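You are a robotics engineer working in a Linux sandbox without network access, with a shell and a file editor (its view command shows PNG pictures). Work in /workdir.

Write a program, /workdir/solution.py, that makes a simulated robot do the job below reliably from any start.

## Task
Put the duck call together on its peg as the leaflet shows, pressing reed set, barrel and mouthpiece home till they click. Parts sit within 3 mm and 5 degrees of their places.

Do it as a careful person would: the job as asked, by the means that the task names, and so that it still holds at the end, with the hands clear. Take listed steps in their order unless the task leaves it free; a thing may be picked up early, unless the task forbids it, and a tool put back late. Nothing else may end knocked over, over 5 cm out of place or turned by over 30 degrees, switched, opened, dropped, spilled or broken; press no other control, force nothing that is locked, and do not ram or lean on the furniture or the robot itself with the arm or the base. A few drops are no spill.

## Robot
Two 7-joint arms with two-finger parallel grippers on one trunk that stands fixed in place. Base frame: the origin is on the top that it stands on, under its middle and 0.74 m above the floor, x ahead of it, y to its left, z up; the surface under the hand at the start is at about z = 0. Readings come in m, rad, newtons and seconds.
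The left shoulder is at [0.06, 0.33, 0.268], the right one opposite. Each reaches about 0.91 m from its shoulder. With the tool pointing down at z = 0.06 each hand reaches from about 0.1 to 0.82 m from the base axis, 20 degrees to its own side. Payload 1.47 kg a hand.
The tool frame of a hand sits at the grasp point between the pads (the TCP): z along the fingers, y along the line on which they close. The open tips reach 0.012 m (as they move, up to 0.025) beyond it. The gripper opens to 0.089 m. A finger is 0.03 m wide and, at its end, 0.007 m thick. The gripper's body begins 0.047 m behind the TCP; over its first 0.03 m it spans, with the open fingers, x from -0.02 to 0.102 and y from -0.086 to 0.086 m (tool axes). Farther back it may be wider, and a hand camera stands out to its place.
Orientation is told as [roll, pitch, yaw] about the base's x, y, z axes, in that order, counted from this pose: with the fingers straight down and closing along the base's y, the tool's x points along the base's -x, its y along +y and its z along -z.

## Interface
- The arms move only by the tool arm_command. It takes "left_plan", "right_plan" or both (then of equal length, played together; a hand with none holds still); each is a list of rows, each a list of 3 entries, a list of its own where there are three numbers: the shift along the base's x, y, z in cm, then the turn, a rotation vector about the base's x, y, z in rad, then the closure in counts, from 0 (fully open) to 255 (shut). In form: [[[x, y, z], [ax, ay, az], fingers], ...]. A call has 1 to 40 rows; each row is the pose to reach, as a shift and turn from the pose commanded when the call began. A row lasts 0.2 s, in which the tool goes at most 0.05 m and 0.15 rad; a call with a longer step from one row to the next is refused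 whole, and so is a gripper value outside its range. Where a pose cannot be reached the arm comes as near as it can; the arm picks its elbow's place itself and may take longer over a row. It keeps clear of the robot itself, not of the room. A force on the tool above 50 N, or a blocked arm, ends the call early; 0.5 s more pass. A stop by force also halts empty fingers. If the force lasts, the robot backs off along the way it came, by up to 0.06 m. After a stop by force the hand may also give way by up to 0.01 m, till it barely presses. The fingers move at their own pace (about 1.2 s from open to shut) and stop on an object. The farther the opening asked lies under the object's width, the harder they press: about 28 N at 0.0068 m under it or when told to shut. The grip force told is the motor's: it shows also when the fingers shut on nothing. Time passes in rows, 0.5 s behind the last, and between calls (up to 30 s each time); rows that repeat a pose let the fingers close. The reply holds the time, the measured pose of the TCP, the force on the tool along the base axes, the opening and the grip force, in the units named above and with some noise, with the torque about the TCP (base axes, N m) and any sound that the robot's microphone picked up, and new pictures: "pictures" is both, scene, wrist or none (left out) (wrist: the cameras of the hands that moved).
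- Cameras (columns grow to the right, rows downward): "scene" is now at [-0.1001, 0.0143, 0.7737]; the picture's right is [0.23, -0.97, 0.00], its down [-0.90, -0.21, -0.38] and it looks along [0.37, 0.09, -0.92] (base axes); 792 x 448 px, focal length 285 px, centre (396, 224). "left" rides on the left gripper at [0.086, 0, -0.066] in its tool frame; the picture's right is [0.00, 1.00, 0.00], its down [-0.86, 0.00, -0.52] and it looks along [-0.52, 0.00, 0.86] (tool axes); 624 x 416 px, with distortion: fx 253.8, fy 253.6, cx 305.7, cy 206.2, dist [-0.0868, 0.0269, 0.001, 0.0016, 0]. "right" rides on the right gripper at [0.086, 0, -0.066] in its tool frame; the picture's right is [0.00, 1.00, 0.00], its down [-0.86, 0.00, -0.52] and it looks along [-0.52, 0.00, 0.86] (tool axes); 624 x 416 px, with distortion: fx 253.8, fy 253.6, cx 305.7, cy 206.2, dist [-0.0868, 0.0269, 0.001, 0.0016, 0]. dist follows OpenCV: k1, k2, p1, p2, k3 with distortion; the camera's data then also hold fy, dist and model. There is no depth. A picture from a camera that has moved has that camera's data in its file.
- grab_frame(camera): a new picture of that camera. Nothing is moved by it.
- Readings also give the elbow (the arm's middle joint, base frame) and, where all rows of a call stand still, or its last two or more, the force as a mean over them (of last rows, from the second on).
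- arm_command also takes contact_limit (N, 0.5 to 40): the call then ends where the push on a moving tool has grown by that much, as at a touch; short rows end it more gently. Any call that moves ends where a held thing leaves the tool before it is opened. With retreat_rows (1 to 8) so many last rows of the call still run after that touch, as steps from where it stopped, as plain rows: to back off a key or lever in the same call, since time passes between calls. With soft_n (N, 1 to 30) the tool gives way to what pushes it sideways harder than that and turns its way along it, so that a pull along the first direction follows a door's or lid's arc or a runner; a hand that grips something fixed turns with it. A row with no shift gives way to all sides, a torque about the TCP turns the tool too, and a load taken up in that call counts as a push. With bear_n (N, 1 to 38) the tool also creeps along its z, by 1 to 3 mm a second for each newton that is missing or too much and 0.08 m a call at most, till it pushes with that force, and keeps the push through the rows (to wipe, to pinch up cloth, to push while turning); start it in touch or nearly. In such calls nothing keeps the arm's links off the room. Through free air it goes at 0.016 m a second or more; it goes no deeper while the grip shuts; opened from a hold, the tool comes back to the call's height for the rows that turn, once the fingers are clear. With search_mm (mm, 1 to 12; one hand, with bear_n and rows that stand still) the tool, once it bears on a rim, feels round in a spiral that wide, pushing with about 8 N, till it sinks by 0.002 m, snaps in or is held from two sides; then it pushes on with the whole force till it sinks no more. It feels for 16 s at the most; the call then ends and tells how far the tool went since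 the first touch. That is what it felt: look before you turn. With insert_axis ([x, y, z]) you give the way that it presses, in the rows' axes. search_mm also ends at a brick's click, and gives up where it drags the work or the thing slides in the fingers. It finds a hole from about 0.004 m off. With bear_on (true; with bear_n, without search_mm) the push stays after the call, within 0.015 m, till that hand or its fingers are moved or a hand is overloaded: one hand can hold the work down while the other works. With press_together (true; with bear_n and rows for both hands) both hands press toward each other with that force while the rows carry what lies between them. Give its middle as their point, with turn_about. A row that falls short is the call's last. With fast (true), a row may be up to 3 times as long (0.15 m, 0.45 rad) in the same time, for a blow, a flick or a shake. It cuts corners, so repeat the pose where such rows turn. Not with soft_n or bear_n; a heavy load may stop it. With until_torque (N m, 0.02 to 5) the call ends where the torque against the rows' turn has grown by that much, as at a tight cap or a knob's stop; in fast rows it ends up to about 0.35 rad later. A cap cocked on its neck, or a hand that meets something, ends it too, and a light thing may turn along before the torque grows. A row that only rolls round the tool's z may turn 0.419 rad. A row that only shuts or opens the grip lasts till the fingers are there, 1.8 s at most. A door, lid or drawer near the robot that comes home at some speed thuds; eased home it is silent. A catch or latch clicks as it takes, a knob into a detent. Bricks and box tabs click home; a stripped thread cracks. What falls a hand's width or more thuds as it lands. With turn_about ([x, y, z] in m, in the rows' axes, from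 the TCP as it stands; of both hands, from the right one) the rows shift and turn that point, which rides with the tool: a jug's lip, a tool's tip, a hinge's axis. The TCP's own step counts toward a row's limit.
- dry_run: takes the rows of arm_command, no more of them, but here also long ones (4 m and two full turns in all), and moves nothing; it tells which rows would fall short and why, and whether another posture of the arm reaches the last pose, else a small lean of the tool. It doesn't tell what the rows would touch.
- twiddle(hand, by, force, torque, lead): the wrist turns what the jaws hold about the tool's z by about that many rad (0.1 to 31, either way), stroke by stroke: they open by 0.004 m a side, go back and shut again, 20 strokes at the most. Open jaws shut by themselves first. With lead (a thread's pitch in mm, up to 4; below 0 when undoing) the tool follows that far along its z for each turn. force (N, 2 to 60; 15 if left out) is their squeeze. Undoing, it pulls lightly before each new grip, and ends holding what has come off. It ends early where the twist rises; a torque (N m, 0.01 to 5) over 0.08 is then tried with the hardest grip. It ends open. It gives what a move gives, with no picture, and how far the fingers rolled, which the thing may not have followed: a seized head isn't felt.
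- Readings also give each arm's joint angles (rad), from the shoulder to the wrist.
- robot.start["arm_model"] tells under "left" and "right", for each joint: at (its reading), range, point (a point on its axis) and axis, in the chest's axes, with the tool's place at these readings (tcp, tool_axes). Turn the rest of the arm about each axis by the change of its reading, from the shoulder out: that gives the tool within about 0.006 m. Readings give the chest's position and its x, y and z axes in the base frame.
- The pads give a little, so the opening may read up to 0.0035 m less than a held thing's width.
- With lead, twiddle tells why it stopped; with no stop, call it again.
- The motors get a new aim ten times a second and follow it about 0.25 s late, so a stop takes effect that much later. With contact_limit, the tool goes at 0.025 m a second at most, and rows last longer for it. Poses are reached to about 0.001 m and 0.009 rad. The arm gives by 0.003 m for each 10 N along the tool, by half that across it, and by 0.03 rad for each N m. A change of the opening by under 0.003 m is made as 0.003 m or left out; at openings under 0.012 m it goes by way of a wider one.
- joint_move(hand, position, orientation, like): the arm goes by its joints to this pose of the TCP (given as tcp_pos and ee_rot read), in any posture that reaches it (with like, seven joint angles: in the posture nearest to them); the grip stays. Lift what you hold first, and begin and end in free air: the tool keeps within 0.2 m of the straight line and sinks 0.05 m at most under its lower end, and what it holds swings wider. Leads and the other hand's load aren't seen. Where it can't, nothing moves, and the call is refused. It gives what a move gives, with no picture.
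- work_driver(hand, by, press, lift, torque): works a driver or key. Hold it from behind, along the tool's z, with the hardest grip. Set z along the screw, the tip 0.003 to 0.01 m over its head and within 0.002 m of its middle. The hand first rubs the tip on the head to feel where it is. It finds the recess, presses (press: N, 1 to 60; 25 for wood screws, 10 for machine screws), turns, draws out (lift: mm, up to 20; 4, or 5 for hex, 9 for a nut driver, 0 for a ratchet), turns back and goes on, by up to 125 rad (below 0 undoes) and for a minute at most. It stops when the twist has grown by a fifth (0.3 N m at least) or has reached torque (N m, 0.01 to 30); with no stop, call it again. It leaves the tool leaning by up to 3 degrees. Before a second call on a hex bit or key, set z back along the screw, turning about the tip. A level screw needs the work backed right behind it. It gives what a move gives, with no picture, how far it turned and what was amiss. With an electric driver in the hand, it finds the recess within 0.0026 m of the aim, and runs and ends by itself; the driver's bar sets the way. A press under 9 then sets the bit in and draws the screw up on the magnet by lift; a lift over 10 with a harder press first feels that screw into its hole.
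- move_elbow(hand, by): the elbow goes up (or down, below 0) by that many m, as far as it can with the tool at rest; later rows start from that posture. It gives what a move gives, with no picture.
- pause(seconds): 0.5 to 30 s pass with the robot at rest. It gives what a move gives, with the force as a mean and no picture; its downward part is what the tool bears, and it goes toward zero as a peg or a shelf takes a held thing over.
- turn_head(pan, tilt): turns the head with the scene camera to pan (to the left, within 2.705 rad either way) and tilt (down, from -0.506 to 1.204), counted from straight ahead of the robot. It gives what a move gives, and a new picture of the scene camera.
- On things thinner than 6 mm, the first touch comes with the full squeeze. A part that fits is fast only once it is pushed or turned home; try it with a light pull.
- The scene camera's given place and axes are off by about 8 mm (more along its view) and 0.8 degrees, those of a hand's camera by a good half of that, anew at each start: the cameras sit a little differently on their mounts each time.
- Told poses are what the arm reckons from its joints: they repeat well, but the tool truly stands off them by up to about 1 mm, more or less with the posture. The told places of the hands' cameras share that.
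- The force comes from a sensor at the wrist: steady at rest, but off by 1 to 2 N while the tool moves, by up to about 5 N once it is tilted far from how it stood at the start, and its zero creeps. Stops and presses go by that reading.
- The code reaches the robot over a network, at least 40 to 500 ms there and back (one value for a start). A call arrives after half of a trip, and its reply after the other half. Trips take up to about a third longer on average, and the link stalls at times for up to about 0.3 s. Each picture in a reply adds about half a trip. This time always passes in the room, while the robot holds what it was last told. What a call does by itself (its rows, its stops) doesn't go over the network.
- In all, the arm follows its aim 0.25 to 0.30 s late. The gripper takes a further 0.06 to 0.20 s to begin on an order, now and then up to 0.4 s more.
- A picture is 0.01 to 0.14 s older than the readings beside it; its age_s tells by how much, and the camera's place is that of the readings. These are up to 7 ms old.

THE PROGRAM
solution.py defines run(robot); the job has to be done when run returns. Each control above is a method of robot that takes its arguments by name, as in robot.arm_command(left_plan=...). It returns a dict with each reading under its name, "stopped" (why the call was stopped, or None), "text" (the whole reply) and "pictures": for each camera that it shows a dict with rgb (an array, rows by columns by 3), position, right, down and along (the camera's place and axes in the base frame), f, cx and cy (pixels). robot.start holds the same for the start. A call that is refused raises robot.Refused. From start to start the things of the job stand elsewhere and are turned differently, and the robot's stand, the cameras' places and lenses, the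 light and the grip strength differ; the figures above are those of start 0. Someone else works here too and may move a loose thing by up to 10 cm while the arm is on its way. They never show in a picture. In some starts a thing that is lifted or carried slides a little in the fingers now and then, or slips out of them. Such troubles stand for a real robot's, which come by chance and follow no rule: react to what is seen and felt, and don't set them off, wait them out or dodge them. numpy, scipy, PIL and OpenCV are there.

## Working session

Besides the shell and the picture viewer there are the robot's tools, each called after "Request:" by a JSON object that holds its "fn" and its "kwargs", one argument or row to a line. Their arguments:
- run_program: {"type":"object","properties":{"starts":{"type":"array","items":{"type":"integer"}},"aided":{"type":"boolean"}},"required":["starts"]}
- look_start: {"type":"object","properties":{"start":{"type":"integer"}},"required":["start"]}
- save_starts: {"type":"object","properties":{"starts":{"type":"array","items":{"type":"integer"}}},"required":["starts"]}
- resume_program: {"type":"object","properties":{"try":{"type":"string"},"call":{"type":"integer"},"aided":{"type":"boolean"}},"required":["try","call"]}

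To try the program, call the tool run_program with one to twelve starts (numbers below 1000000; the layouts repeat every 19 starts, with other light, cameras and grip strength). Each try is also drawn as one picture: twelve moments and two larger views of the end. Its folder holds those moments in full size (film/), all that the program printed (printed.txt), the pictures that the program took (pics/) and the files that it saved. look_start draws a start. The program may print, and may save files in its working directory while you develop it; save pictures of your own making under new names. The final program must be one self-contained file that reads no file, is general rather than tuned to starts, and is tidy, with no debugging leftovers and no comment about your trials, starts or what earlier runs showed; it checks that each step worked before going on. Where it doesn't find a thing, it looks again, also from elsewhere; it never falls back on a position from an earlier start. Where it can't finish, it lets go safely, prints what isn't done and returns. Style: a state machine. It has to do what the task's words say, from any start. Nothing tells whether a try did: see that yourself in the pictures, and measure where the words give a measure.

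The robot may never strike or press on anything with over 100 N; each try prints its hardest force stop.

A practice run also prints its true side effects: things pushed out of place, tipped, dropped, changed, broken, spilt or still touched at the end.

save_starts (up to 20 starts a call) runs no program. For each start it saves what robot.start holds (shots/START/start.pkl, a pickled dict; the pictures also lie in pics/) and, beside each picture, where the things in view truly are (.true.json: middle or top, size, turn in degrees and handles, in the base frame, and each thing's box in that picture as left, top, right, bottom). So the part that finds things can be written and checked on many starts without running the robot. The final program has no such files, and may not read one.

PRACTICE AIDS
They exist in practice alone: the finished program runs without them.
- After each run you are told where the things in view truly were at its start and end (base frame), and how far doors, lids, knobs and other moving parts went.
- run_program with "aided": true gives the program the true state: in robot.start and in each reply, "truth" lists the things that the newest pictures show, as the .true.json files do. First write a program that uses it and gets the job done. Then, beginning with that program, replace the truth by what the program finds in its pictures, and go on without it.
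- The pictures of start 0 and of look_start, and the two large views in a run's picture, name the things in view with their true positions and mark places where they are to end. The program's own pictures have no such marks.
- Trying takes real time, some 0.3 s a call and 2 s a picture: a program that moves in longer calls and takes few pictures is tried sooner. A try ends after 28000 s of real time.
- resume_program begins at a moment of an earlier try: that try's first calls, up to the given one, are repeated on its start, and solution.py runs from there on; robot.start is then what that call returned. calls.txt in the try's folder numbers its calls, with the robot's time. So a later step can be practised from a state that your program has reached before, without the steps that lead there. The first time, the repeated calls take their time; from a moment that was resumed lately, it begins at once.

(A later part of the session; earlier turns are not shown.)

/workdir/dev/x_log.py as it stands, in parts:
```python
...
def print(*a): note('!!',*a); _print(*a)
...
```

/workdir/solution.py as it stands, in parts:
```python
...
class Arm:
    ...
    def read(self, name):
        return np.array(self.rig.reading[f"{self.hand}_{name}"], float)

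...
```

View /workdir/runs/034_start200/film.png

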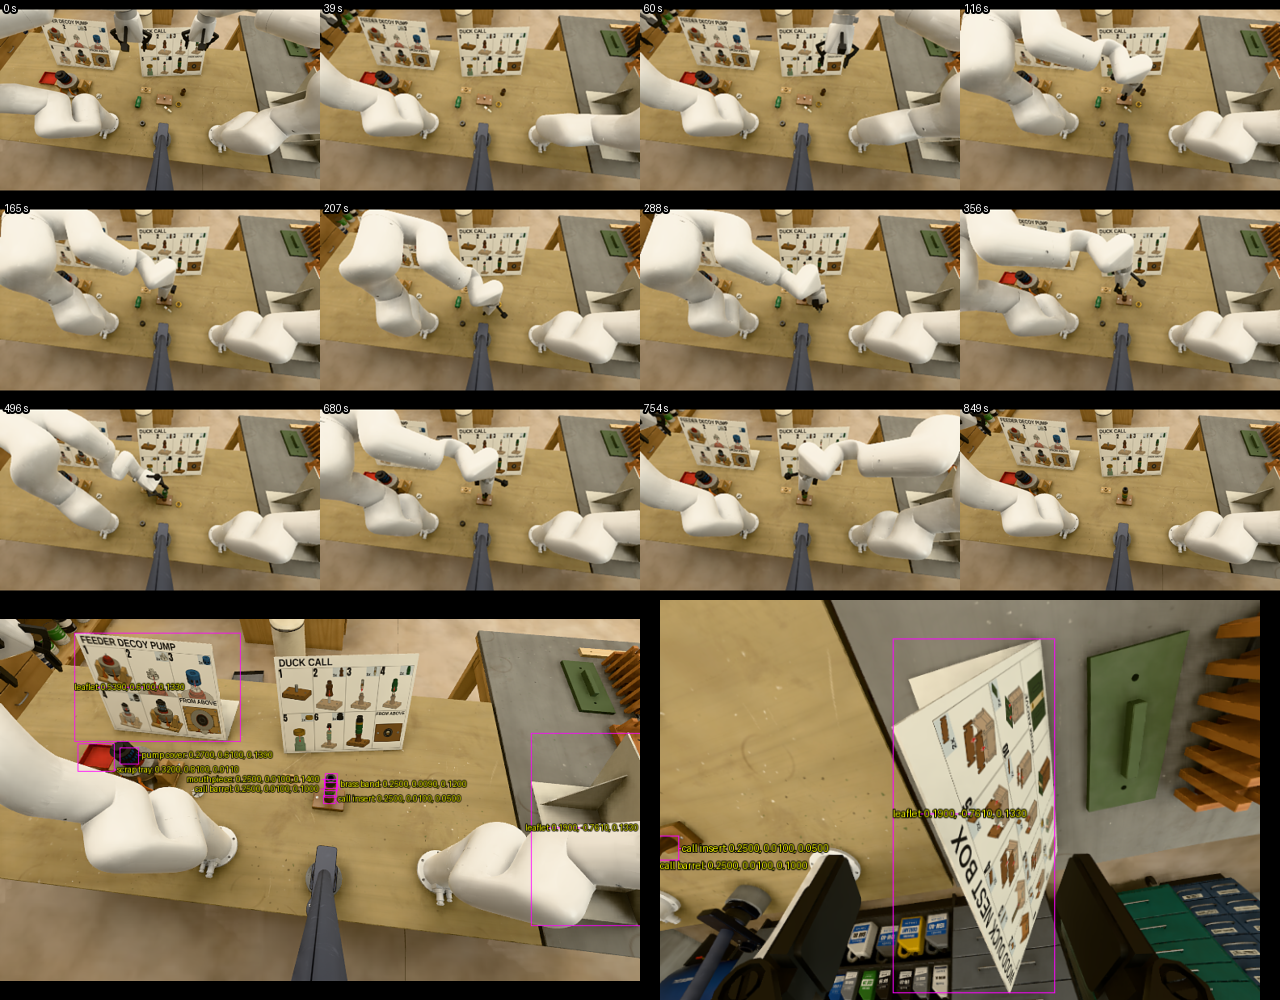

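```bash
cd /workdir && for s in 200 201 202 204 207 209; do echo "== $s"; cat runs/034_start$s/printed.txt; ls runs/034_start$s/pics/*.png | xargs -n1 basename | tr '\n' ' '; echo; done; cat dev/mont.py; sed -n 225,300p runs/034_start200/calls.txt | cut -c1-170
```

```text
== 200
The duck call is together.
000_left.png 000_right.png 000_scene.png 009_left.png 014_left.png 021_left.png 030_right.png 035_right.png 042_right.png 048_right.png 052_right.png 061_left.png 066_left.png 072_left.png 078_left.png 121_left.png 128_left.png 134_left.png 167_left.png 173_left.png 179_left.png 233_left.png 237_left.png 242_left.png 263_left.png 267_left.png 274_left.png 277_left.png 348_left.png 352_left.png 393_left.png 397_left.png 404_left.png 409_left.png 482_left.png 490_right.png 496_right.png 548_right.png 590_right.png 
== 201
The duck call is together.
000_left.png 000_right.png 000_scene.png 010_left.png 015_left.png 021_left.png 031_right.png 036_right.png 042_right.png 047_right.png 053_right.png 062_left.png 067_left.png 078_right.png 084_right.png 129_right.png 135_right.png 141_right.png 146_right.png 152_right.png 157_right.png 163_right.png 170_right.png 176_right.png 182_right.png 214_right.png 220_right.png 225_right.png 269_right.png 274_right.png 279_right.png 305_right.png 310_right.png 332_right.png 336_right.png 342_right.png 348_right.png 408_right.png 413_right.png 454_right.png 461_right.png 466_right.png 525_right.png 534_left.png 540_left.png 595_left.png 637_left.png 
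== 202
The duck call is together.
000_left.png 000_right.png 000_scene.png 011_left.png 016_left.png 022_left.png 031_right.png 036_right.png 042_right.png 047_right.png 051_right.png 058_left.png 063_left.png 069_left.png 075_left.png 120_left.png 132_right.png 137_right.png 188_right.png 193_right.png 197_right.png 223_right.png 227_right.png 233_right.png 243_left.png 249_left.png 314_left.png 318_left.png 361_left.png 365_left.png 372_left.png 376_left.png 485_left.png 491_left.png 496_left.png 551_left.png 595_left.png 
== 204
carry: a move was stopped: stopped (left hand): the held thing left the tool; the commanded pose is now the measured one
The duck call is together.
000_left.png 000_right.png 000_scene.png 009_left.png 014_left.png 020_left.png 029_right.png 034_right.png 040_right.png 045_right.png 050_right.png 058_left.png 063_left.png 069_left.png 074_left.png 080_left.png 086_left.png 092_left.png 140_left.png 151_right.png 156_right.png 208_right.png 212_right.png 216_right.png 241_right.png 245_right.png 255_left.png 260_left.png 290_left.png 295_left.png 301_left.png 430_left.png 434_left.png 478_left.png 482_left.png 488_left.png 494_left.png 509_left.png 514_left.png 520_left.png 559_left.png 567_right.png 572_right.png 625_right.png 666_right.png 
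== 207
The duck call is together.
000_left.png 000_right.png 000_scene.png 010_left.png 015_left.png 021_left.png 030_right.png 035_right.png 041_right.png 046_right.png 051_right.png 059_left.png 065_left.png 074_left.png 078_left.png 122_left.png 129_left.png 133_left.png 139_left.png 144_left.png 148_left.png 196_left.png 200_left.png 205_left.png 231_left.png 235_left.png 245_right.png 250_right.png 311_right.png 315_right.png 359_right.png 369_left.png 374_left.png 416_left.png 424_right.png 430_right.png 486_right.png 527_right.png 
== 209
The duck call is together.
000_left.png 000_right.png 000_scene.png 007_left.png 012_left.png 019_left.png 028_right.png 033_right.png 040_right.png 046_right.png 050_right.png 058_left.png 063_left.png 069_left.png 073_left.png 120_left.png 132_right.png 138_right.png 187_right.png 192_right.png 196_right.png 222_right.png 226_right.png 232_right.png 237_right.png 303_right.png 352_right.png 359_right.png 364_right.png 411_right.png 416_right.png 420_right.png 476_right.png 516_right.png 
import sys
from PIL import Image, ImageDraw
# usage: mont.py out cols scale [rot] files...
out,cols,scale=sys.argv[1],int(sys.argv[2]),float(sys.argv[3]); fs=sys.argv[4:]
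rot=0
if fs[0]=='rot': rot=180; fs=fs[1:]
ims=[Image.open(f).convert('RGB').rotate(rot) for f in fs]
w=int(max(i.width for i in ims)*scale); h=int(max(i.height for i in ims)*scale)
W=Image.new('RGB',(w*cols,h*((len(ims)+cols-1)//cols)))
for k,(i,f) in enumerate(zip(ims,fs)):
    i=i.resize((int(i.width*scale),int(i.height*scale)),Image.LANCZOS)
    ImageDraw.Draw(i).text((3,3),'/'.join(f.split('/')[-3::2]),fill=(255,0,255))
    W.paste(i,((k%cols)*w,(k//cols)*h))
W.save(out)
225 387.3 s pause
226 387.6 s grab_frame
227 388.9 s arm_command
228 390.8 s joint_move
229 392.0 s pause
230 392.2 s grab_frame
231 398.5 s arm_command
232 400.2 s joint_move
233 401.9 s joint_move
234 402.2 s dry_run
235 403.5 s pause
236 403.8 s grab_frame
237 407.8 s arm_command
238 409.1 s pause
239 409.3 s grab_frame
240 411.3 s arm_command
241 412.7 s arm_command
242 413.9 s arm_command
243 415.1 s arm_command
244 416.6 s joint_move
245 417.8 s joint_move
246 419.0 s joint_move
247 420.2 s joint_move
248 421.4 s joint_move
249 422.6 s joint_move
250 423.9 s joint_move
251 425.1 s joint_move
252 426.4 s joint_move
253 427.7 s joint_move
254 429.1 s joint_move
255 430.4 s joint_move
256 430.6 s dry_run
257 432.4 s arm_command
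258 433.7 s arm_command
259 435.0 s arm_command
260 436.2 s arm_command
261 437.6 s arm_command
262 445.2 s arm_command
263 446.6 s arm_command
264 448.0 s arm_command
265 449.1 s arm_command
266 450.6 s arm_command
267 452.0 s arm_command
268 453.2 s arm_command
269 454.6 s arm_command
270 456.0 s arm_command
271 457.2 s arm_command
272 458.6 s arm_command
273 460.0 s arm_command
274 461.4 s arm_command
275 462.8 s arm_command
276 464.2 s arm_command
277 465.6 s arm_command
278 467.0 s arm_command
279 468.4 s arm_command
280 469.8 s arm_command
281 471.2 s arm_command
282 472.6 s arm_command
283 474.0 s arm_command
284 475.5 s arm_command
285 476.9 s arm_command
286 478.4 s arm_command
287 479.8 s arm_command
288 481.2 s arm_command
289 482.6 s arm_command
290 484.0 s arm_command
291 485.4 s arm_command
292 486.8 s arm_command
293 488.3 s arm_command
294 489.7 s arm_command
295 491.1 s arm_command
296 492.6 s arm_command
297 494.0 s arm_command
298 495.8 s arm_command
299 497.4 s arm_command
300 498.6 s arm_command
```

```bash
cd /workdir && cat > dev/reedcheck.py <<'EOF'
# dev: crops of the hand pictures that look at the peg, rectified to a top view (x up, y left) at the reed's height
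import sys, json, glob, numpy as np, cv2
from PIL import Image, ImageDraw
print(open('runs/034_start200/pics/233_left.json').read()[:900])
EOF
python3 dev/reedcheck.py; grep -n "def \|^class " solution.py | sed -n 1,220p | tr '\n' ';' | cut -c1-7000
```

```text
{"position": [0.1575, 0.0656, 0.2324], "right": [0.5015, 0.8652, 0.0001], "down": [0.6103, -0.3539, 0.7087], "along": [0.6132, -0.3554, -0.7055], "f": 253.8, "cx": 305.7, "cy": 206.2, "fy": 253.6, "dist": [-0.0868, 0.0269, 0.001, 0.0016, 0], "model": "radial", "age_s": 0.043}
32:def turn(vector):;37:def turn_of(matrix):;42:def unit(v):;46:def angle_between(a, b):;50:def swing(a, b):;58:def ramp(x, zero, one):;62:def wrap(angle):;66:def heading_of(v):;70:class Pose:;73:    def __init__(self, p=(0, 0, 0), R=np.eye(3)):;76:    def __matmul__(self, other):;79:    def __call__(self, points):;82:    def inverse(self):;85:    def shifted(self, by):;88:    def turned(self, vector, about):;93:    def axis(self):;102:def tip_reach(opening):;107:def hand_balls(opening):;124:class Kinematics:;137:    def __init__(self, start, hand):;154:    def links(self, q):;168:    def pose(self, q):;172:    def solve(self, poses, seeds, rounds=40):;193:    def balls(self, q, carried):;200:    def slack(self, q):;207:class Box:;208:    def __init__(self, pose, low, high):;212:    def distance(self, points):;216:    def corners(self):;220:class Drum:;223:    def __init__(self, a, b, radius):;228:    def distance(self, points):;236:    def corners(self):;254:def turned(profile, arc=np.pi, count=36):;261:def tube(inner, outer, length):;269:def brick(low, high):;274:def circle(z, radius, y=0):;280:class Thing:;287:    def __init__(self, name, colour, pieces, rims, rests, rolls=(0,)):;294:    def shapes(self, pose):;298:class Part(Thing):;308: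    def __init__(self, name, colour, profile, rims, grip, clear, seat, inside, rim, clicks,;322:    def shapes(self, pose):;325:    def is_down(self, pose, leeway=1):;330:    def balls(self, pose):;371:class Setback(Exception):;375:class Rig:;378:    def __init__(self, robot):;383:    def room_for(self, centres, radii, touch=()):;399:    def call(self, control, **arguments):;405:class Arm:;409:    def __init__(self, rig, hand):;418:    def read(self, name):;422:    def pose(self):;427:    def q(self):;431:    def opening(self):;435:    def force(self):;439:    def torque(self):;443:    def other(self):;446:    def own_side(self, point):;449:    def carried(self):;454:    def gap(self, q, carried=None, touch=(), alone=False):;471:    def postures(self, poses):;485:    def strain(self, q):;491:    def distrust(self, q):;495:    def follow(self, q, goals, steps=4):;510:    def low_ways(self, goal):;525:    def route(self, goal):;529:        def free(corners, wanted):;559:    def travel(self, goal):;582:    def options(self, ways, carried=None, touch=(), alone=False):;603:    def begin(self, q, way):;610:    def reach(self, ways, costs=None, carried=None, touch=()):;621:    def parked(self):;624:    def park(self):;628:    def rows(self, goal, step, hold=0):;636:    def can_glide(self, goal):;640:    def glide(self, goal, step=0.025, hold=0, **options):;645:    def settle(self, goal, **options):;655:    def nudge(self, shift):;660:    def tare(self):;664:    def grip(self, opening):;677:def disc(radius):;681:def closed(image, radius):;685:def blurred(image, sigma):;689:def finger_pieces(opening):;697:class View:;700:    def __init__(self, picture, tool, opening, mount):;710:    def camera(self):;713:    def pixels(self, points):;723:    def project(self, points):;726:    def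 scale(self, point):;730:    def at_height(self, pixels, z):;738:    def lookup(self, image, pixels, outside=0):;744:    def paint(self, pieces, pose=Pose()):;762:    def study(self, in_the_way):;795:    def cover(self, places):;806:def sample(image, pixels):;812:def find_steps(image, pixels, normals, reach):;830:def adjust(pixels_of, x, normals, offsets, weights, spread, scale):;848:def in_front(corners, near=0.01):;855:def hull_of(corners):;863:def depth_inside(flat_points, hulls):;871:def spaced(view, corners, spacing):;880:def outline(view, thing, pose, spacing=2.0):;902:def nudged(pose, frame, x):;907:def edges(view, thing, pose, reach):;919:def fit(thing, pose, views, frame, spread, reaches):;931:        def pixels_of(x):;940:def overlap(thing, pose, view):;956:def apartness(thing, pose, view):;965:def resting(thing, R, x, y, level):;970:def together(thing, a, b):;974:def guesses(thing, view, level_at):;1007:def fit_resting(thing, pose, views, propped=False, doubtful=False):;1023:def refit(thing, pose, views, doubtful=False):;1029:def find(thing, views, level_at, credit):;1038:    def better(pose, score):;1067:def calibrate(views):;1076:    def mount(x):;1079:    def pixels_of(x, points=points):;1082:    def normals_of(x):;1101:class Room:;1106:    def __init__(self):;1111:    def carve(self, views, known):;1127:    def measure(self):;1132:    def distance(self, points):;1144:class Grasp:;1150:    def __init__(self, tool, width, margin, cost, kind=None):;1155:def grasp_frame(pose):;1163:def across(slant, corner, flip, width):;1174:def grasps(part, pose):;1220:def viewpoint(target, distance, tilt, heading, mount):;1226:class Scene:;1231:    def __init__(self, rig):;1239:    def peg(self):;1242:    def known(self, but=None):;1247:    def over_peg(self, pose):;1250:    def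 put_on_stack(self, part, pose=None):;1254:    def doubt(self, part):;1258:    def publish(self):;1267:    def robot_pieces(self):;1274:    def look(self, arm, depth=2.0):;1283:    def in_sight(self, eye, thing, pose):;1291:    def level_at(self, point):;1298:    def credit(self, thing, pose):;1310:    def allow_for(self, views, but=None):;1314:    def place(self, thing, pose):;1319:    def find_near(self, thing, views, spot):;1320:        def level_at(point):;1325:    def update(self, views, things, closely=None):;1359:    def fit_on_stack(self, part, views):;1367:        def colour_match(pose):;1379:    def carve(self, views):;1384:    def free_spots(self, near):;1400:class Hunt:;1403:    def __init__(self, part):;1408:    def missed(self, at, lever, on_top):;1416:    def likeliest(self):;1432:def same_place(a, b, within):;1436:class Job:;1441:    def __init__(self, robot):;1457:    def part(self):;1461:    def loose(self):;1464:    def run(self):;1479:    def survey(self):;1499:    def sight_peg(self):;1513:    def seek(self):;1531:    def approach(self):;1549:    def inspect(self):;1563:    def pick(self):;1601:    def carry(self):;1611:    def fit_on(self):;1643:    def check(self):;1660:    def press(self):;1685:    def align(self):;1724:    def set_down(self):;1728:        def handy(way):;1743:    def recover(self):;1767:    def leave(self):;1782:    def ways_home(self, held):;1789:    def ways_down(self, spot):;1807:    def way_in(self, part, pose, grasp, touch):;1820:    def plan_grasp(self, part, pose):;1853:    def squared(self, held):;1861:    def end_search(self):;1865:    def overlook(self, eye, tilt=0):;1875:    def look_from(self, tools):;1879:    def view_of_top(self, part, tilt, headings):;1886:    def see_on_stack(self, part):;1899:    def use(self, arm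):;1908:    def check_grip(self):;1912:    def feel_down(self, lowest, most):;1928:    def ease_off(self):;1934:    def let_go(self, opening):;1938:    def lower_and_release(self, lowest):;1947:def run(robot):;
```

```bash
cd /workdir && R=runs/034_start; python3 dev/mont.py /tmp/m1.png 4 0.5 ${R}200/pics/{233,237,242,263}_left.png ${R}201/pics/{269,274,279,305}_right.png ${R}202/pics/{188,193,197,223}_right.png ${R}207/pics/{196,200,205,231}_left.png ${R}209/pics/{187,192,196,222}_right.png
```

```text
(no output)
```

View /tmp/m1.png

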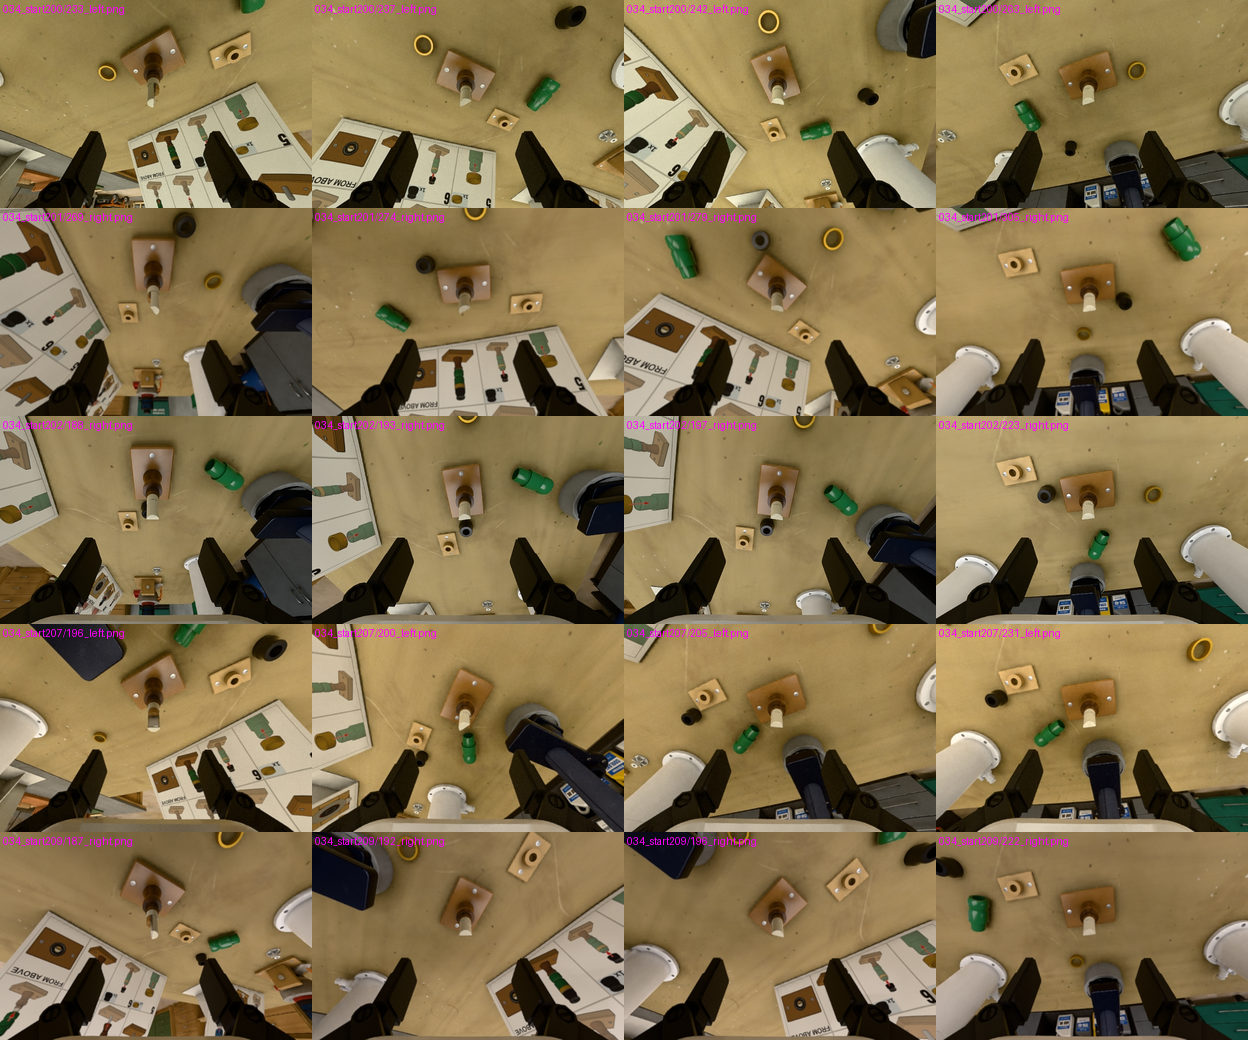

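```bash
cd /workdir && sed -n 1432,1948p solution.py
```

```text
def same_place(a, b, within):
    return np.linalg.norm(a.p - b.p) < within and angle_between(a.axis, b.axis) < 0.12


class Job:
    """The state machine: each state is a method that returns the next one."""

    MOST_STEPS, MOST_SETBACKS = 300, 30

    def __init__(self, robot):
        self.rig = Rig(robot)
        self.scene = Scene(self.rig)
        self.arm = self.rig.arms["left"]
        self.home = []          # the parts that are home and checked
        self.lookouts = None    # where the search for a lost part has yet to look from
        self.blocked = []       # tool poses that the hand met something on the way to
        self.grasp = None
        self.held = None        # the held part's pose in the tool frame
        self.width = 0.0        # the opening at which it was taken
        self.seat = None        # the tool's pose with the held part home
        self.clicked = False
        self.turned = False     # whether the reed set is turned as on the leaflet
        self.setbacks = self.misses = self.presses = self.turns = 0

    @property
    def part(self):
        return PARTS[len(self.home)]

    @property
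    def loose(self):
        return [part for part in PARTS if part not in self.scene.stack]

    def run(self):
        state = self.survey
        for _ in range(self.MOST_STEPS):
            try:
                state = state()
            except Exception as trouble:    # a setback, a refused call, or data that make no sense
                print(f"{state.__name__}: {trouble}")
                self.setbacks += 1
                state = self.recover if self.setbacks < self.MOST_SETBACKS else None
            if state is None:
                break
        self.leave()

    # -- states

    def survey(self):
        """Finds the cameras' mounts, the things on the bench and the free space over it."""
        views, eyes = [], SURVEY + FURTHER[:2 * self.setbacks]      # from more places each time
        for arm in self.rig.arms.values():
            self.use(arm)
            own = [view for eye, tilt in eyes for view in self.overlook(arm.own_side(eye), tilt)]
            arm.mount = own and calibrate(own) or NOMINAL_MOUNT
            if arm.mount is NOMINAL_MOUNT:
                raise Setback(f"the {arm.hand} camera could not be calibrated")
            for view in own:
                view.mount = arm.mount
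                view.study(view.in_the_way)
            views += own
        self.scene.update(views, (BLOCK, SOCKET))
        if BLOCK not in self.scene.places:
            raise Setback("the peg block was not found")
        self.scene.update(views, self.loose)
        self.scene.carve(views)
        return self.sight_peg

    def sight_peg(self):
        """Measures the peg's place closely, from opposite sides with each hand."""
        views, peg = [], self.scene.peg + 0.03 * Z
        for arm in (self.arm, self.arm.other):
            self.use(arm)
            for heading in (0.5 * np.pi, -0.5 * np.pi):
                self.look_from([viewpoint(peg, 0.19, 20 * DEG, heading + off, arm.mount)
                                for off in (0, 0.3, -0.3)])
                views.append(self.scene.look(arm))
        self.scene.update(views, [BLOCK, SOCKET] + self.loose)
        if BLOCK not in self.scene.places:
            raise Setback("the peg block was not seen again")
        return self.seek

    def seek(self):
        """Looks over the bench, from ever more places, till the next part has been seen."""
        if self.lookouts is None and self.part not in self.scene.places:
            self.lookouts = [(arm, *lookout) for lookout in SURVEY[2:] + FURTHER + SURVEY[:2]
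                             for arm in (self.arm, self.arm.other)]
        views = []
        while self.part not in self.scene.places and self.lookouts:
            arm, eye, tilt = self.lookouts.pop(0)
            self.use(arm)
            views = views[-2:] + self.overlook(arm.own_side(eye), tilt)
            self.scene.update(views, self.loose)
            self.scene.carve(views[-1:])
        if self.part in self.scene.places:
            return self.approach
        self.end_search()
        self.scene.put_on_stack(self.part)      # the one place that is left
        return self.check

    def approach(self):
        """Chooses a hand and a grasp, goes over the part and makes sure that it is still there."""
        part = self.part
        pose = self.scene.places[part]
        plan = self.plan_grasp(part, pose)
        if plan is None:
            return self.inspect
        self.use(plan.arm)
        self.grasp = plan.grasp
        self.arm.grip(plan.grasp.wide)
        if not self.arm.begin(plan.q, plan.way):
            return self.approach
        self.scene.update([self.scene.look(self.arm, 0.2)], self.loose, closely=part)
        if part not in self.scene.places:
            self.misses += 1
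            return self.seek
        return self.pick if same_place(pose, self.scene.places[part], 4 * MM) else self.approach

    def inspect(self):
        """Looks from close by at a part that cannot be taken, and at the room round it."""
        part, places = self.part, self.scene.places
        x, y, _ = places[part](part.middle)
        self.use(self.rig.arms["left" if y > 0 else "right"])
        views = [view for dx, dy in ((0, 0), (0.12, 0), (0, 0.12), (0, -0.12))
                 for view in self.overlook((x + dx, y + dy, 0.33))]
        self.scene.update(views, self.loose, closely=part)
        self.scene.carve(views)
        if part in places and self.plan_grasp(part, places[part]) is None:
            self.scene.doubt(part)
            raise Setback(f"no way to take the {part.name} was found")
        return self.seek

    def pick(self):
        """Lowers the open fingers round the part, looks once more, grips and lifts."""
        arm, part, grasp, hover = self.arm, self.part, self.grasp, self.arm.pose
        pose = self.scene.places[part]
        tool = grasp_frame(pose) @ grasp.tool
        way, fine = arm.follow(arm.q[None], [tool])
        if not fine[0] or arm.gap(way[:, 0], touch=("bench", part.name)).min() < -1.5 * MM:
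            arm.failed.append(arm.q)
            return self.approach
        try:
            arm.settle(tool, step=0.004, contact_limit=7)
        except Setback:
            self.blocked.append(tool)
            raise
        view = self.scene.look(arm, 0.1)
        self.scene.allow_for([view], but=part)
        seen, score = refit(part, pose, [view])
        if score < 0.3 or not same_place(pose, seen, 3 * MM):
            self.misses += 1
            arm.settle(hover)
            if self.misses % 4 == 0:
                self.scene.doubt(part)
            self.scene.update([self.scene.look(arm, 0.2)], self.loose)
            return self.seek
        arm.grip(0)
        held, self.width = arm.pose.inverse() @ seen, arm.opening
        del self.scene.places[part]
        self.scene.publish()
        if abs(self.width - grasp.width) > (4 if grasp.kind else 7) * MM:
            arm.grip(grasp.wide)
            raise Setback(f"the fingers did not shut on the {part.name}")
        self.end_search()
        self.held = self.squared(held)
        arm.load = part.balls(self.held)
        arm.settle(hover)
        self.check_grip()
        return self.carry if grasp.kind else self.set_down

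    def carry(self):
        """Takes the part over the stack."""
        ways = self.ways_home(self.held)
        chosen = self.arm.reach(ways, touch=ON_STACK)
        self.check_grip()
        if chosen is None:
            return self.set_down
        self.seat = ways[chosen][-1]
        return self.fit_on

    def fit_on(self):
        """Feels the part into its place, presses it if it has to click, and lets go."""
        arm, part, seat = self.arm, self.part, self.seat
        above, hunt, clicks = arm.pose, Hunt(part), self.rig.clicks
        top = part.clear - part.seat        # how far over its seat it meets the top of the stack
        touch = 1.8 if part in (BAND, MOUTHPIECE) else 3.5      # the short parts tip easily
        arm.glide(seat.shifted((top + 2 * MM) * Z), step=0.005, contact_limit=4)
        for _ in range(12):
            rise = max(arm.pose.p[2] - seat.p[2], top) + 2.5 * MM
            arm.settle(seat.shifted(np.r_[hunt.likeliest(), rise]), step=0.005)
            self.check_grip()
            arm.tare()
            self.feel_down(seat.p[2] - 1.5 * MM, touch)
            self.check_grip()
            off = arm.pose.p - seat.p
            if off[2] < part.inside:
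                break
            torque = arm.torque - np.cross(arm.pose.R @ self.held.p, arm.force)
            lever = np.cross(Z, torque)[:2] / max(arm.force[2], 2)
            hunt.missed(off[:2], lever, on_top=off[2] > top - 1.5 * MM)
        else:
            arm.settle(above)
            return self.set_down
        self.feel_down(seat.p[2] - 3 * MM, 17 if part.clicks else 3.5)
        self.clicked = self.rig.clicks > clicks
        self.ease_off()
        self.let_go(self.grasp.wide)
        self.scene.put_on_stack(part)
        arm.settle(arm.pose.shifted(part.headroom * Z))
        self.presses = 0
        return self.check

    def check(self):
        """Looks whether the part is on the stack and down in its place."""
        part = self.part
        pose = self.see_on_stack(part)
        if pose is None:
            del self.scene.stack[part]
            self.scene.publish()
            raise Setback(f"the {part.name} is not on the stack")
        self.scene.put_on_stack(part, pose)
        home = self.clicked and part.is_down(pose, 2) if part.clicks else part.is_down(pose)
        may_sit_askew = part in (BARREL, MOUTHPIECE) and not self.presses
        if not home or may_sit_askew:
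            return self.press
        self.home.append(part)
        self.clicked, self.misses, self.presses = False, 0, 0
        return self.align if part is REED else self.seek if self.loose else None

    def press(self):
        """Presses the part home and square from above with the shut fingertips."""
        arm, part = self.arm, self.part
        self.presses += 1
        if self.presses > 2 or part is BAND:
            self.scene.places[part] = self.scene.stack.pop(part)
            self.scene.publish()
            return self.approach
        top = self.scene.stack[part]((0, 0, part.length))
        arm.grip(0)
        tools = [Pose(top + tip_reach(0) * Z, turn(Z * heading) @ DOWN) for heading in HEADINGS]
        chosen = arm.reach([[tool.shifted(0.025 * Z), tool] for tool in tools], touch=ON_STACK)
        if chosen is None:
            raise Setback("the top of the stack could not be reached")
        above, clicks = arm.pose, self.rig.clicks
        arm.glide(tools[chosen].shifted(5 * MM * Z), step=0.005, contact_limit=5)
        level = part.seat + part.length + tip_reach(0)
        arm.tare()
        for _ in range(2):      # a click ends the first push
            self.feel_down(level - 4 * MM, 22 if part.clicks else 5)
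        self.clicked |= self.rig.clicks > clicks or abs(arm.pose.p[2] - level) < 2 * MM
        self.ease_off()
        arm.settle(above)
        return self.check

    def align(self):
        """Turns the reed set till its reed faces the robot, square to the block."""
        arm, stack = self.arm, self.scene.stack
        facing = heading_of(stack[REED].R[:, 0])
        views = [self.view_of_top(REED, 28 * DEG, facing + side * np.array((0.35, 0.15, 0.6)))
                 for side in (-1, 1)]
        pose, score = self.scene.fit_on_stack(REED, views)
        self.turns += 1
        if score < 0.3:
            raise Setback("the reed set was not seen on the stack")
        stack[REED] = pose
        toward = self.scene.places[BLOCK].R[:, 0]
        error = wrap(heading_of(toward * -np.sign(toward[0])) - heading_of(pose.R[:, 0]))
        self.turned = abs(error) < 4 * DEG
        if abs(error) < 2 * DEG or self.turns > 5:
            return self.seek
        if abs(wrap(heading_of(pose.R[:, 0]) - facing)) > 0.5:
            return self.align       # its turn is told well only from its round side
        wide = REED.width + 0.016
        arm.grip(wide)
        at = self.scene.peg + (REED.seat + 0.02 + tip_reach(REED.width)) * Z
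        for stroke in (error, error / 2, error / 4):
            ways = [[Pose(at + rise * Z, turn(Z * (heading + share * stroke)) @ DOWN)
                     for rise, share in ((0.055, 0), (0, 0), (0, 0.5), (0, 1), (0.055, 1))]
                    for heading in HEADINGS]
            chosen = arm.reach(ways, touch=ON_STACK)
            if chosen is not None:
                break
        else:
            raise Setback("the reed set could not be reached from above")
        arm.settle(ways[chosen][1], step=0.004, contact_limit=6)
        arm.grip(0)
        for tool in ways[chosen][2:4]:
            arm.settle(tool)
        arm.grip(wide)
        stack[REED] = pose.turned(Z * stroke, pose.p)
        arm.settle(ways[chosen][4])
        return self.align

    def set_down(self):
        """Puts the part on a free spot, to be taken anew in a better grasp."""
        arm, part = self.arm, self.part

        def handy(way):
            plan = self.plan_grasp(part, way[1] @ self.held)
            return plan is not None and plan.direct

        ways = [way for spot in self.scene.free_spots(arm.pose.p) for way in self.ways_down(spot)]
        for way in chain(filter(handy, ways), ways):
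            if arm.reach([way], touch=("bench",)) is not None:
                break
        else:
            raise Setback(f"no place to set the {part.name} down was found")
        self.check_grip()
        self.lower_and_release(way[1].p[2] - 0.02)
        self.scene.update([self.scene.look(arm, 0.2)], self.loose)
        return self.seek

    def recover(self):
        """Gets the hand into free air and takes the job up from what is known."""
        arm, scene = self.arm, self.scene
        self.rig.call("pause", seconds=2)
        self.width = arm.opening
        if self.held is not None and arm.opening < 0.005:
            if scene.over_peg(arm.pose @ self.held):
                scene.put_on_stack(self.part)
            self.let_go(self.grasp.wide)
        elif self.held is None and arm.closure == 255:
            arm.grip(min(arm.opening + 0.016, OPEN))
        raised = arm.pose.shifted(0.05 * Z)
        if arm.gap(arm.q)[0] < 0.015 and arm.can_glide(raised):
            arm.glide(raised, step=0.005, contact_limit=15)
        if self.held is not None:
            return self.set_down
        if BLOCK not in scene.places:
            return self.survey
        if self.part in scene.stack:
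            return self.check
        if self.part is BARREL and not self.turned and self.turns < 6:
            return self.align
        return self.seek

    def leave(self):
        """Lets go of anything held, takes the hands away and tells what is not done."""
        try:
            if self.held is not None:
                self.lower_and_release(0.02)
            for arm in (self.arm, self.arm.other):
                arm.park()
        except (Setback, self.rig.robot.Refused) as trouble:
            print(f"leave: {trouble}")
        undone = [f"the {part.name} is not home" for part in PARTS if part not in self.home]
        undone += [] if self.turned else ["the reed set is not turned as on the leaflet"]
        print("Not done: " + "; ".join(undone) if undone else "The duck call is together.")

    # -- planning

    def ways_home(self, held):
        part = self.part
        seats = [Pose(self.scene.peg + part.seat * Z, turn(Z * heading)) @ held.inverse()
                 for heading in HEADINGS]
        rise = max(part.clear - part.seat + 0.025, part.headroom)
        return [[seat.shifted(rise * Z), seat] for seat in seats]

    def ways_down(self, spot):
        """The three easiest ways to set the held part down on a spot, upright if it can be."""
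        arm, part, held = self.arm, self.part, self.held
        axis, side = held.axis, np.cross(held.axis, Y)
        ups = [(axis, 0.0)] if part.stands and abs(axis[1]) < 0.5 else []
        ups += [(-Z, 1.0)] if abs(axis[1]) > 0.5 else [(s * unit(side), 1.0) for s in (-1, 1)]
        ways, costs = [], []
        for up, cost in ups:
            for heading in HEADINGS:
                R = turn(Z * heading) @ swing(up, Z)
                tool = resting(part, R @ held.R, *spot[:2], 0.0) @ held.inverse()
                if up[2] < 0.2 and tool(hand_balls(self.width)[:, :3])[:, 2].min() > 2 * MM:
                    ways.append([tool.shifted(0.05 * Z), tool])
                    costs.append(cost + 0.5 * arm.random.random())
        options = arm.options(ways, touch=("bench",)) if ways else []
        order = dict.fromkeys(i for _, i, _ in sorted(options, key=lambda o: o[0] + costs[o[1]]))
        return [ways[i] for i in order][:3]

    def way_in(self, part, pose, grasp, touch):
        """A way to a grasp on which the hand is free: from above, else along the fingers."""
        tool, balls = grasp_frame(pose) @ grasp.tool, hand_balls(grasp.wide)
        rise = 0.025 + (part.headroom if abs(pose.axis[2]) > 0.8 else 0.025)
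        hovers = [tool.shifted(rise * Z)]
        hovers += [] if self.scene.over_peg(pose) else [tool.shifted(-0.07 * tool.axis)]
        for hover in hovers:
            centres = np.linspace(hover(balls[:, :3]), tool(balls[:, :3]), 4)
            if (self.rig.room_for(centres, balls[:, 3], touch).min() > 0
                    and self.rig.room_for(centres[0], balls[:, 3]).min() > 4 * MM):
                return [hover, tool]
        return None

    def plan_grasp(self, part, pose):
        """The best plan to take a part, given the way home with it; None if there is none."""
        touch = ("bench", part.name) + (ON_STACK if self.scene.over_peg(pose) else ())
        by_opening = {}
        for grasp in grasps(part, pose):
            way = self.way_in(part, pose, grasp, touch)
            if way is not None:
                sight = min(self.scene.in_sight(tool(NOMINAL_MOUNT.p), part, pose) for tool in way)
                grasp.cost += 4 * (1 - sight) + min(self.misses, 4) * self.arm.random.random()
                grasp.cost += 3 * sum(same_place(way[1], tool, 6 * MM) for tool in self.blocked)
                if sight > 0.5:
                    by_opening.setdefault(grasp.wide, []).append((grasp, way))
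        options = []
        for wide, group in by_opening.items():
            group = sorted(group, key=lambda g: g[0].cost)[:48]
            for arm in self.rig.arms.values():
                options += [(cost + group[i][0].cost, arm, *group[i], q) for cost, i, q in
                            arm.options([way for _, way in group], hand_balls(wide), touch, True)]
        onward, best = {}, (np.inf, None)
        for cost, arm, grasp, way, q in sorted(options, key=lambda option: option[0]):
            if cost > best[0]:
                break
            if grasp.kind and (arm, grasp.kind) not in onward:
                held = grasp.tool.inverse()
                carried = np.vstack([hand_balls(grasp.width + 0.01), part.balls(held)])
                homes = arm.options(self.ways_home(held), carried, ON_STACK + (part.name,), True)
                onward[arm, grasp.kind] = 0.5 * homes[0][0] if homes else None
            home = onward.get((arm, grasp.kind))
            cost += home if home is not None else 9.0 if grasp.kind else 8.0
            if cost < best[0]:
                best = cost, Plan(arm, grasp, q, way, direct=home is not None)
        return best[1]

    def squared(self, held):
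        """A part's pose in the tool frame after the pads have centred it and turned it square."""
        middle = held((0, 0, self.part.grip.mean() if self.grasp.kind else self.part.length / 2))
        axis = held.axis * ((0, 1, 0) if abs(held.axis[1]) > 0.7 else (1, 0, 1))
        return held.turned(turn_of(swing(held.axis, axis)), middle).shifted(-middle[1] * Y)

    # -- looking

    def end_search(self):
        self.lookouts = None
        self.scene.doubted.clear()

    def overlook(self, eye, tilt=0):
        """Looks down from a point; returns the picture in a list, or none if it is out of reach."""
        arm = self.arm
        headings = (np.pi,) if tilt else np.arange(-3, 5) * np.pi / 4
        ways = [[viewpoint(eye, 0.0, tilt, heading, arm.mount)] for heading in headings]
        if arm.reach(ways, np.abs(headings)) is None:
            return []
        arm.grip(OPEN)
        return [self.scene.look(arm)]

    def look_from(self, tools):
        if self.arm.reach([[tool] for tool in tools]) is None:
            raise Setback("a viewpoint could not be reached")

    def view_of_top(self, part, tilt, headings):
        """A close picture of a part's place on the stack."""
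        arm, top = self.arm, self.scene.peg + (part.seat + part.length) * Z
        arm.grip(OPEN)
        self.look_from([viewpoint(top, 0.15, tilt, heading, arm.mount) for heading in headings])
        return self.scene.look(arm, 0.0)

    def see_on_stack(self, part):
        """The part's pose on the stack, or None; unless plainly home, it is seen from all round."""
        views, headings = [], HEADINGS
        while len(views) < 3:
            views.append(self.view_of_top(part, 45 * DEG, headings))
            pose, score = self.scene.fit_on_stack(part, views)
            if score > 0.5 and part.is_down(pose):
                break
            headings = headings[np.abs(wrap(headings - heading_of(views[-1].camera.axis))) > 0.8]
        return pose if score > 0.3 else None

    # -- handling

    def use(self, arm):
        """Makes an arm the working one, with the other out of its way."""
        self.arm = arm.other
        if not arm.other.park():
            arm.park()
            if not arm.other.park():
                raise Setback(f"the {arm.other.hand} arm could not be moved out of the way")
        self.arm = arm

    def check_grip(self):
        if abs(self.arm.opening - self.width) > 3 * MM:
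            raise Setback(f"the {self.part.name} slipped in or out of the fingers")

    def feel_down(self, lowest, most):
        """Goes straight down, giving way sideways, till a click, the lowest height for the tool,
        or a standstill under the most force."""
        arm, clicks, stalled = self.arm, self.rig.clicks, 0
        for _ in range(70):
            here = arm.pose
            if self.rig.clicks > clicks or here.p[2] < lowest + 0.5 * MM or stalled > 1:
                return
            if arm.force[2] < 0.8:
                arm.glide(here.shifted((lowest - here.p[2]) * Z), step=MM, contact_limit=2.5)
                arm.nudge((0, 0, 0))
            yielding = np.clip(arm.force[:2] * 0.13, -0.6, 0.6)
            arm.nudge(np.r_[yielding, -0.8 * (arm.force[2] < most)] * MM)
            stuck = arm.force[2] > most and here.p[2] - arm.pose.p[2] < 0.2 * MM
            stalled = stalled + 1 if stuck else 0

    def ease_off(self):
        """Takes the load off the tool, so that it does not spring when the fingers open."""
        for _ in range(5):
            if np.linalg.norm(self.arm.force) > 1.5:
                self.arm.nudge(self.arm.force * (0.12, 0.12, 0.18) * MM)

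    def let_go(self, opening):
        self.arm.grip(opening)
        self.held, self.arm.load = None, np.zeros((0, 4))

    def lower_and_release(self, lowest):
        arm = self.arm
        arm.tare()
        self.feel_down(lowest, 2)
        self.ease_off()
        self.let_go(min(max(arm.opening, self.width) + 0.02, OPEN))
        arm.settle(arm.pose.shifted(0.07 * Z))


def run(robot):
    Job(robot).run()
```

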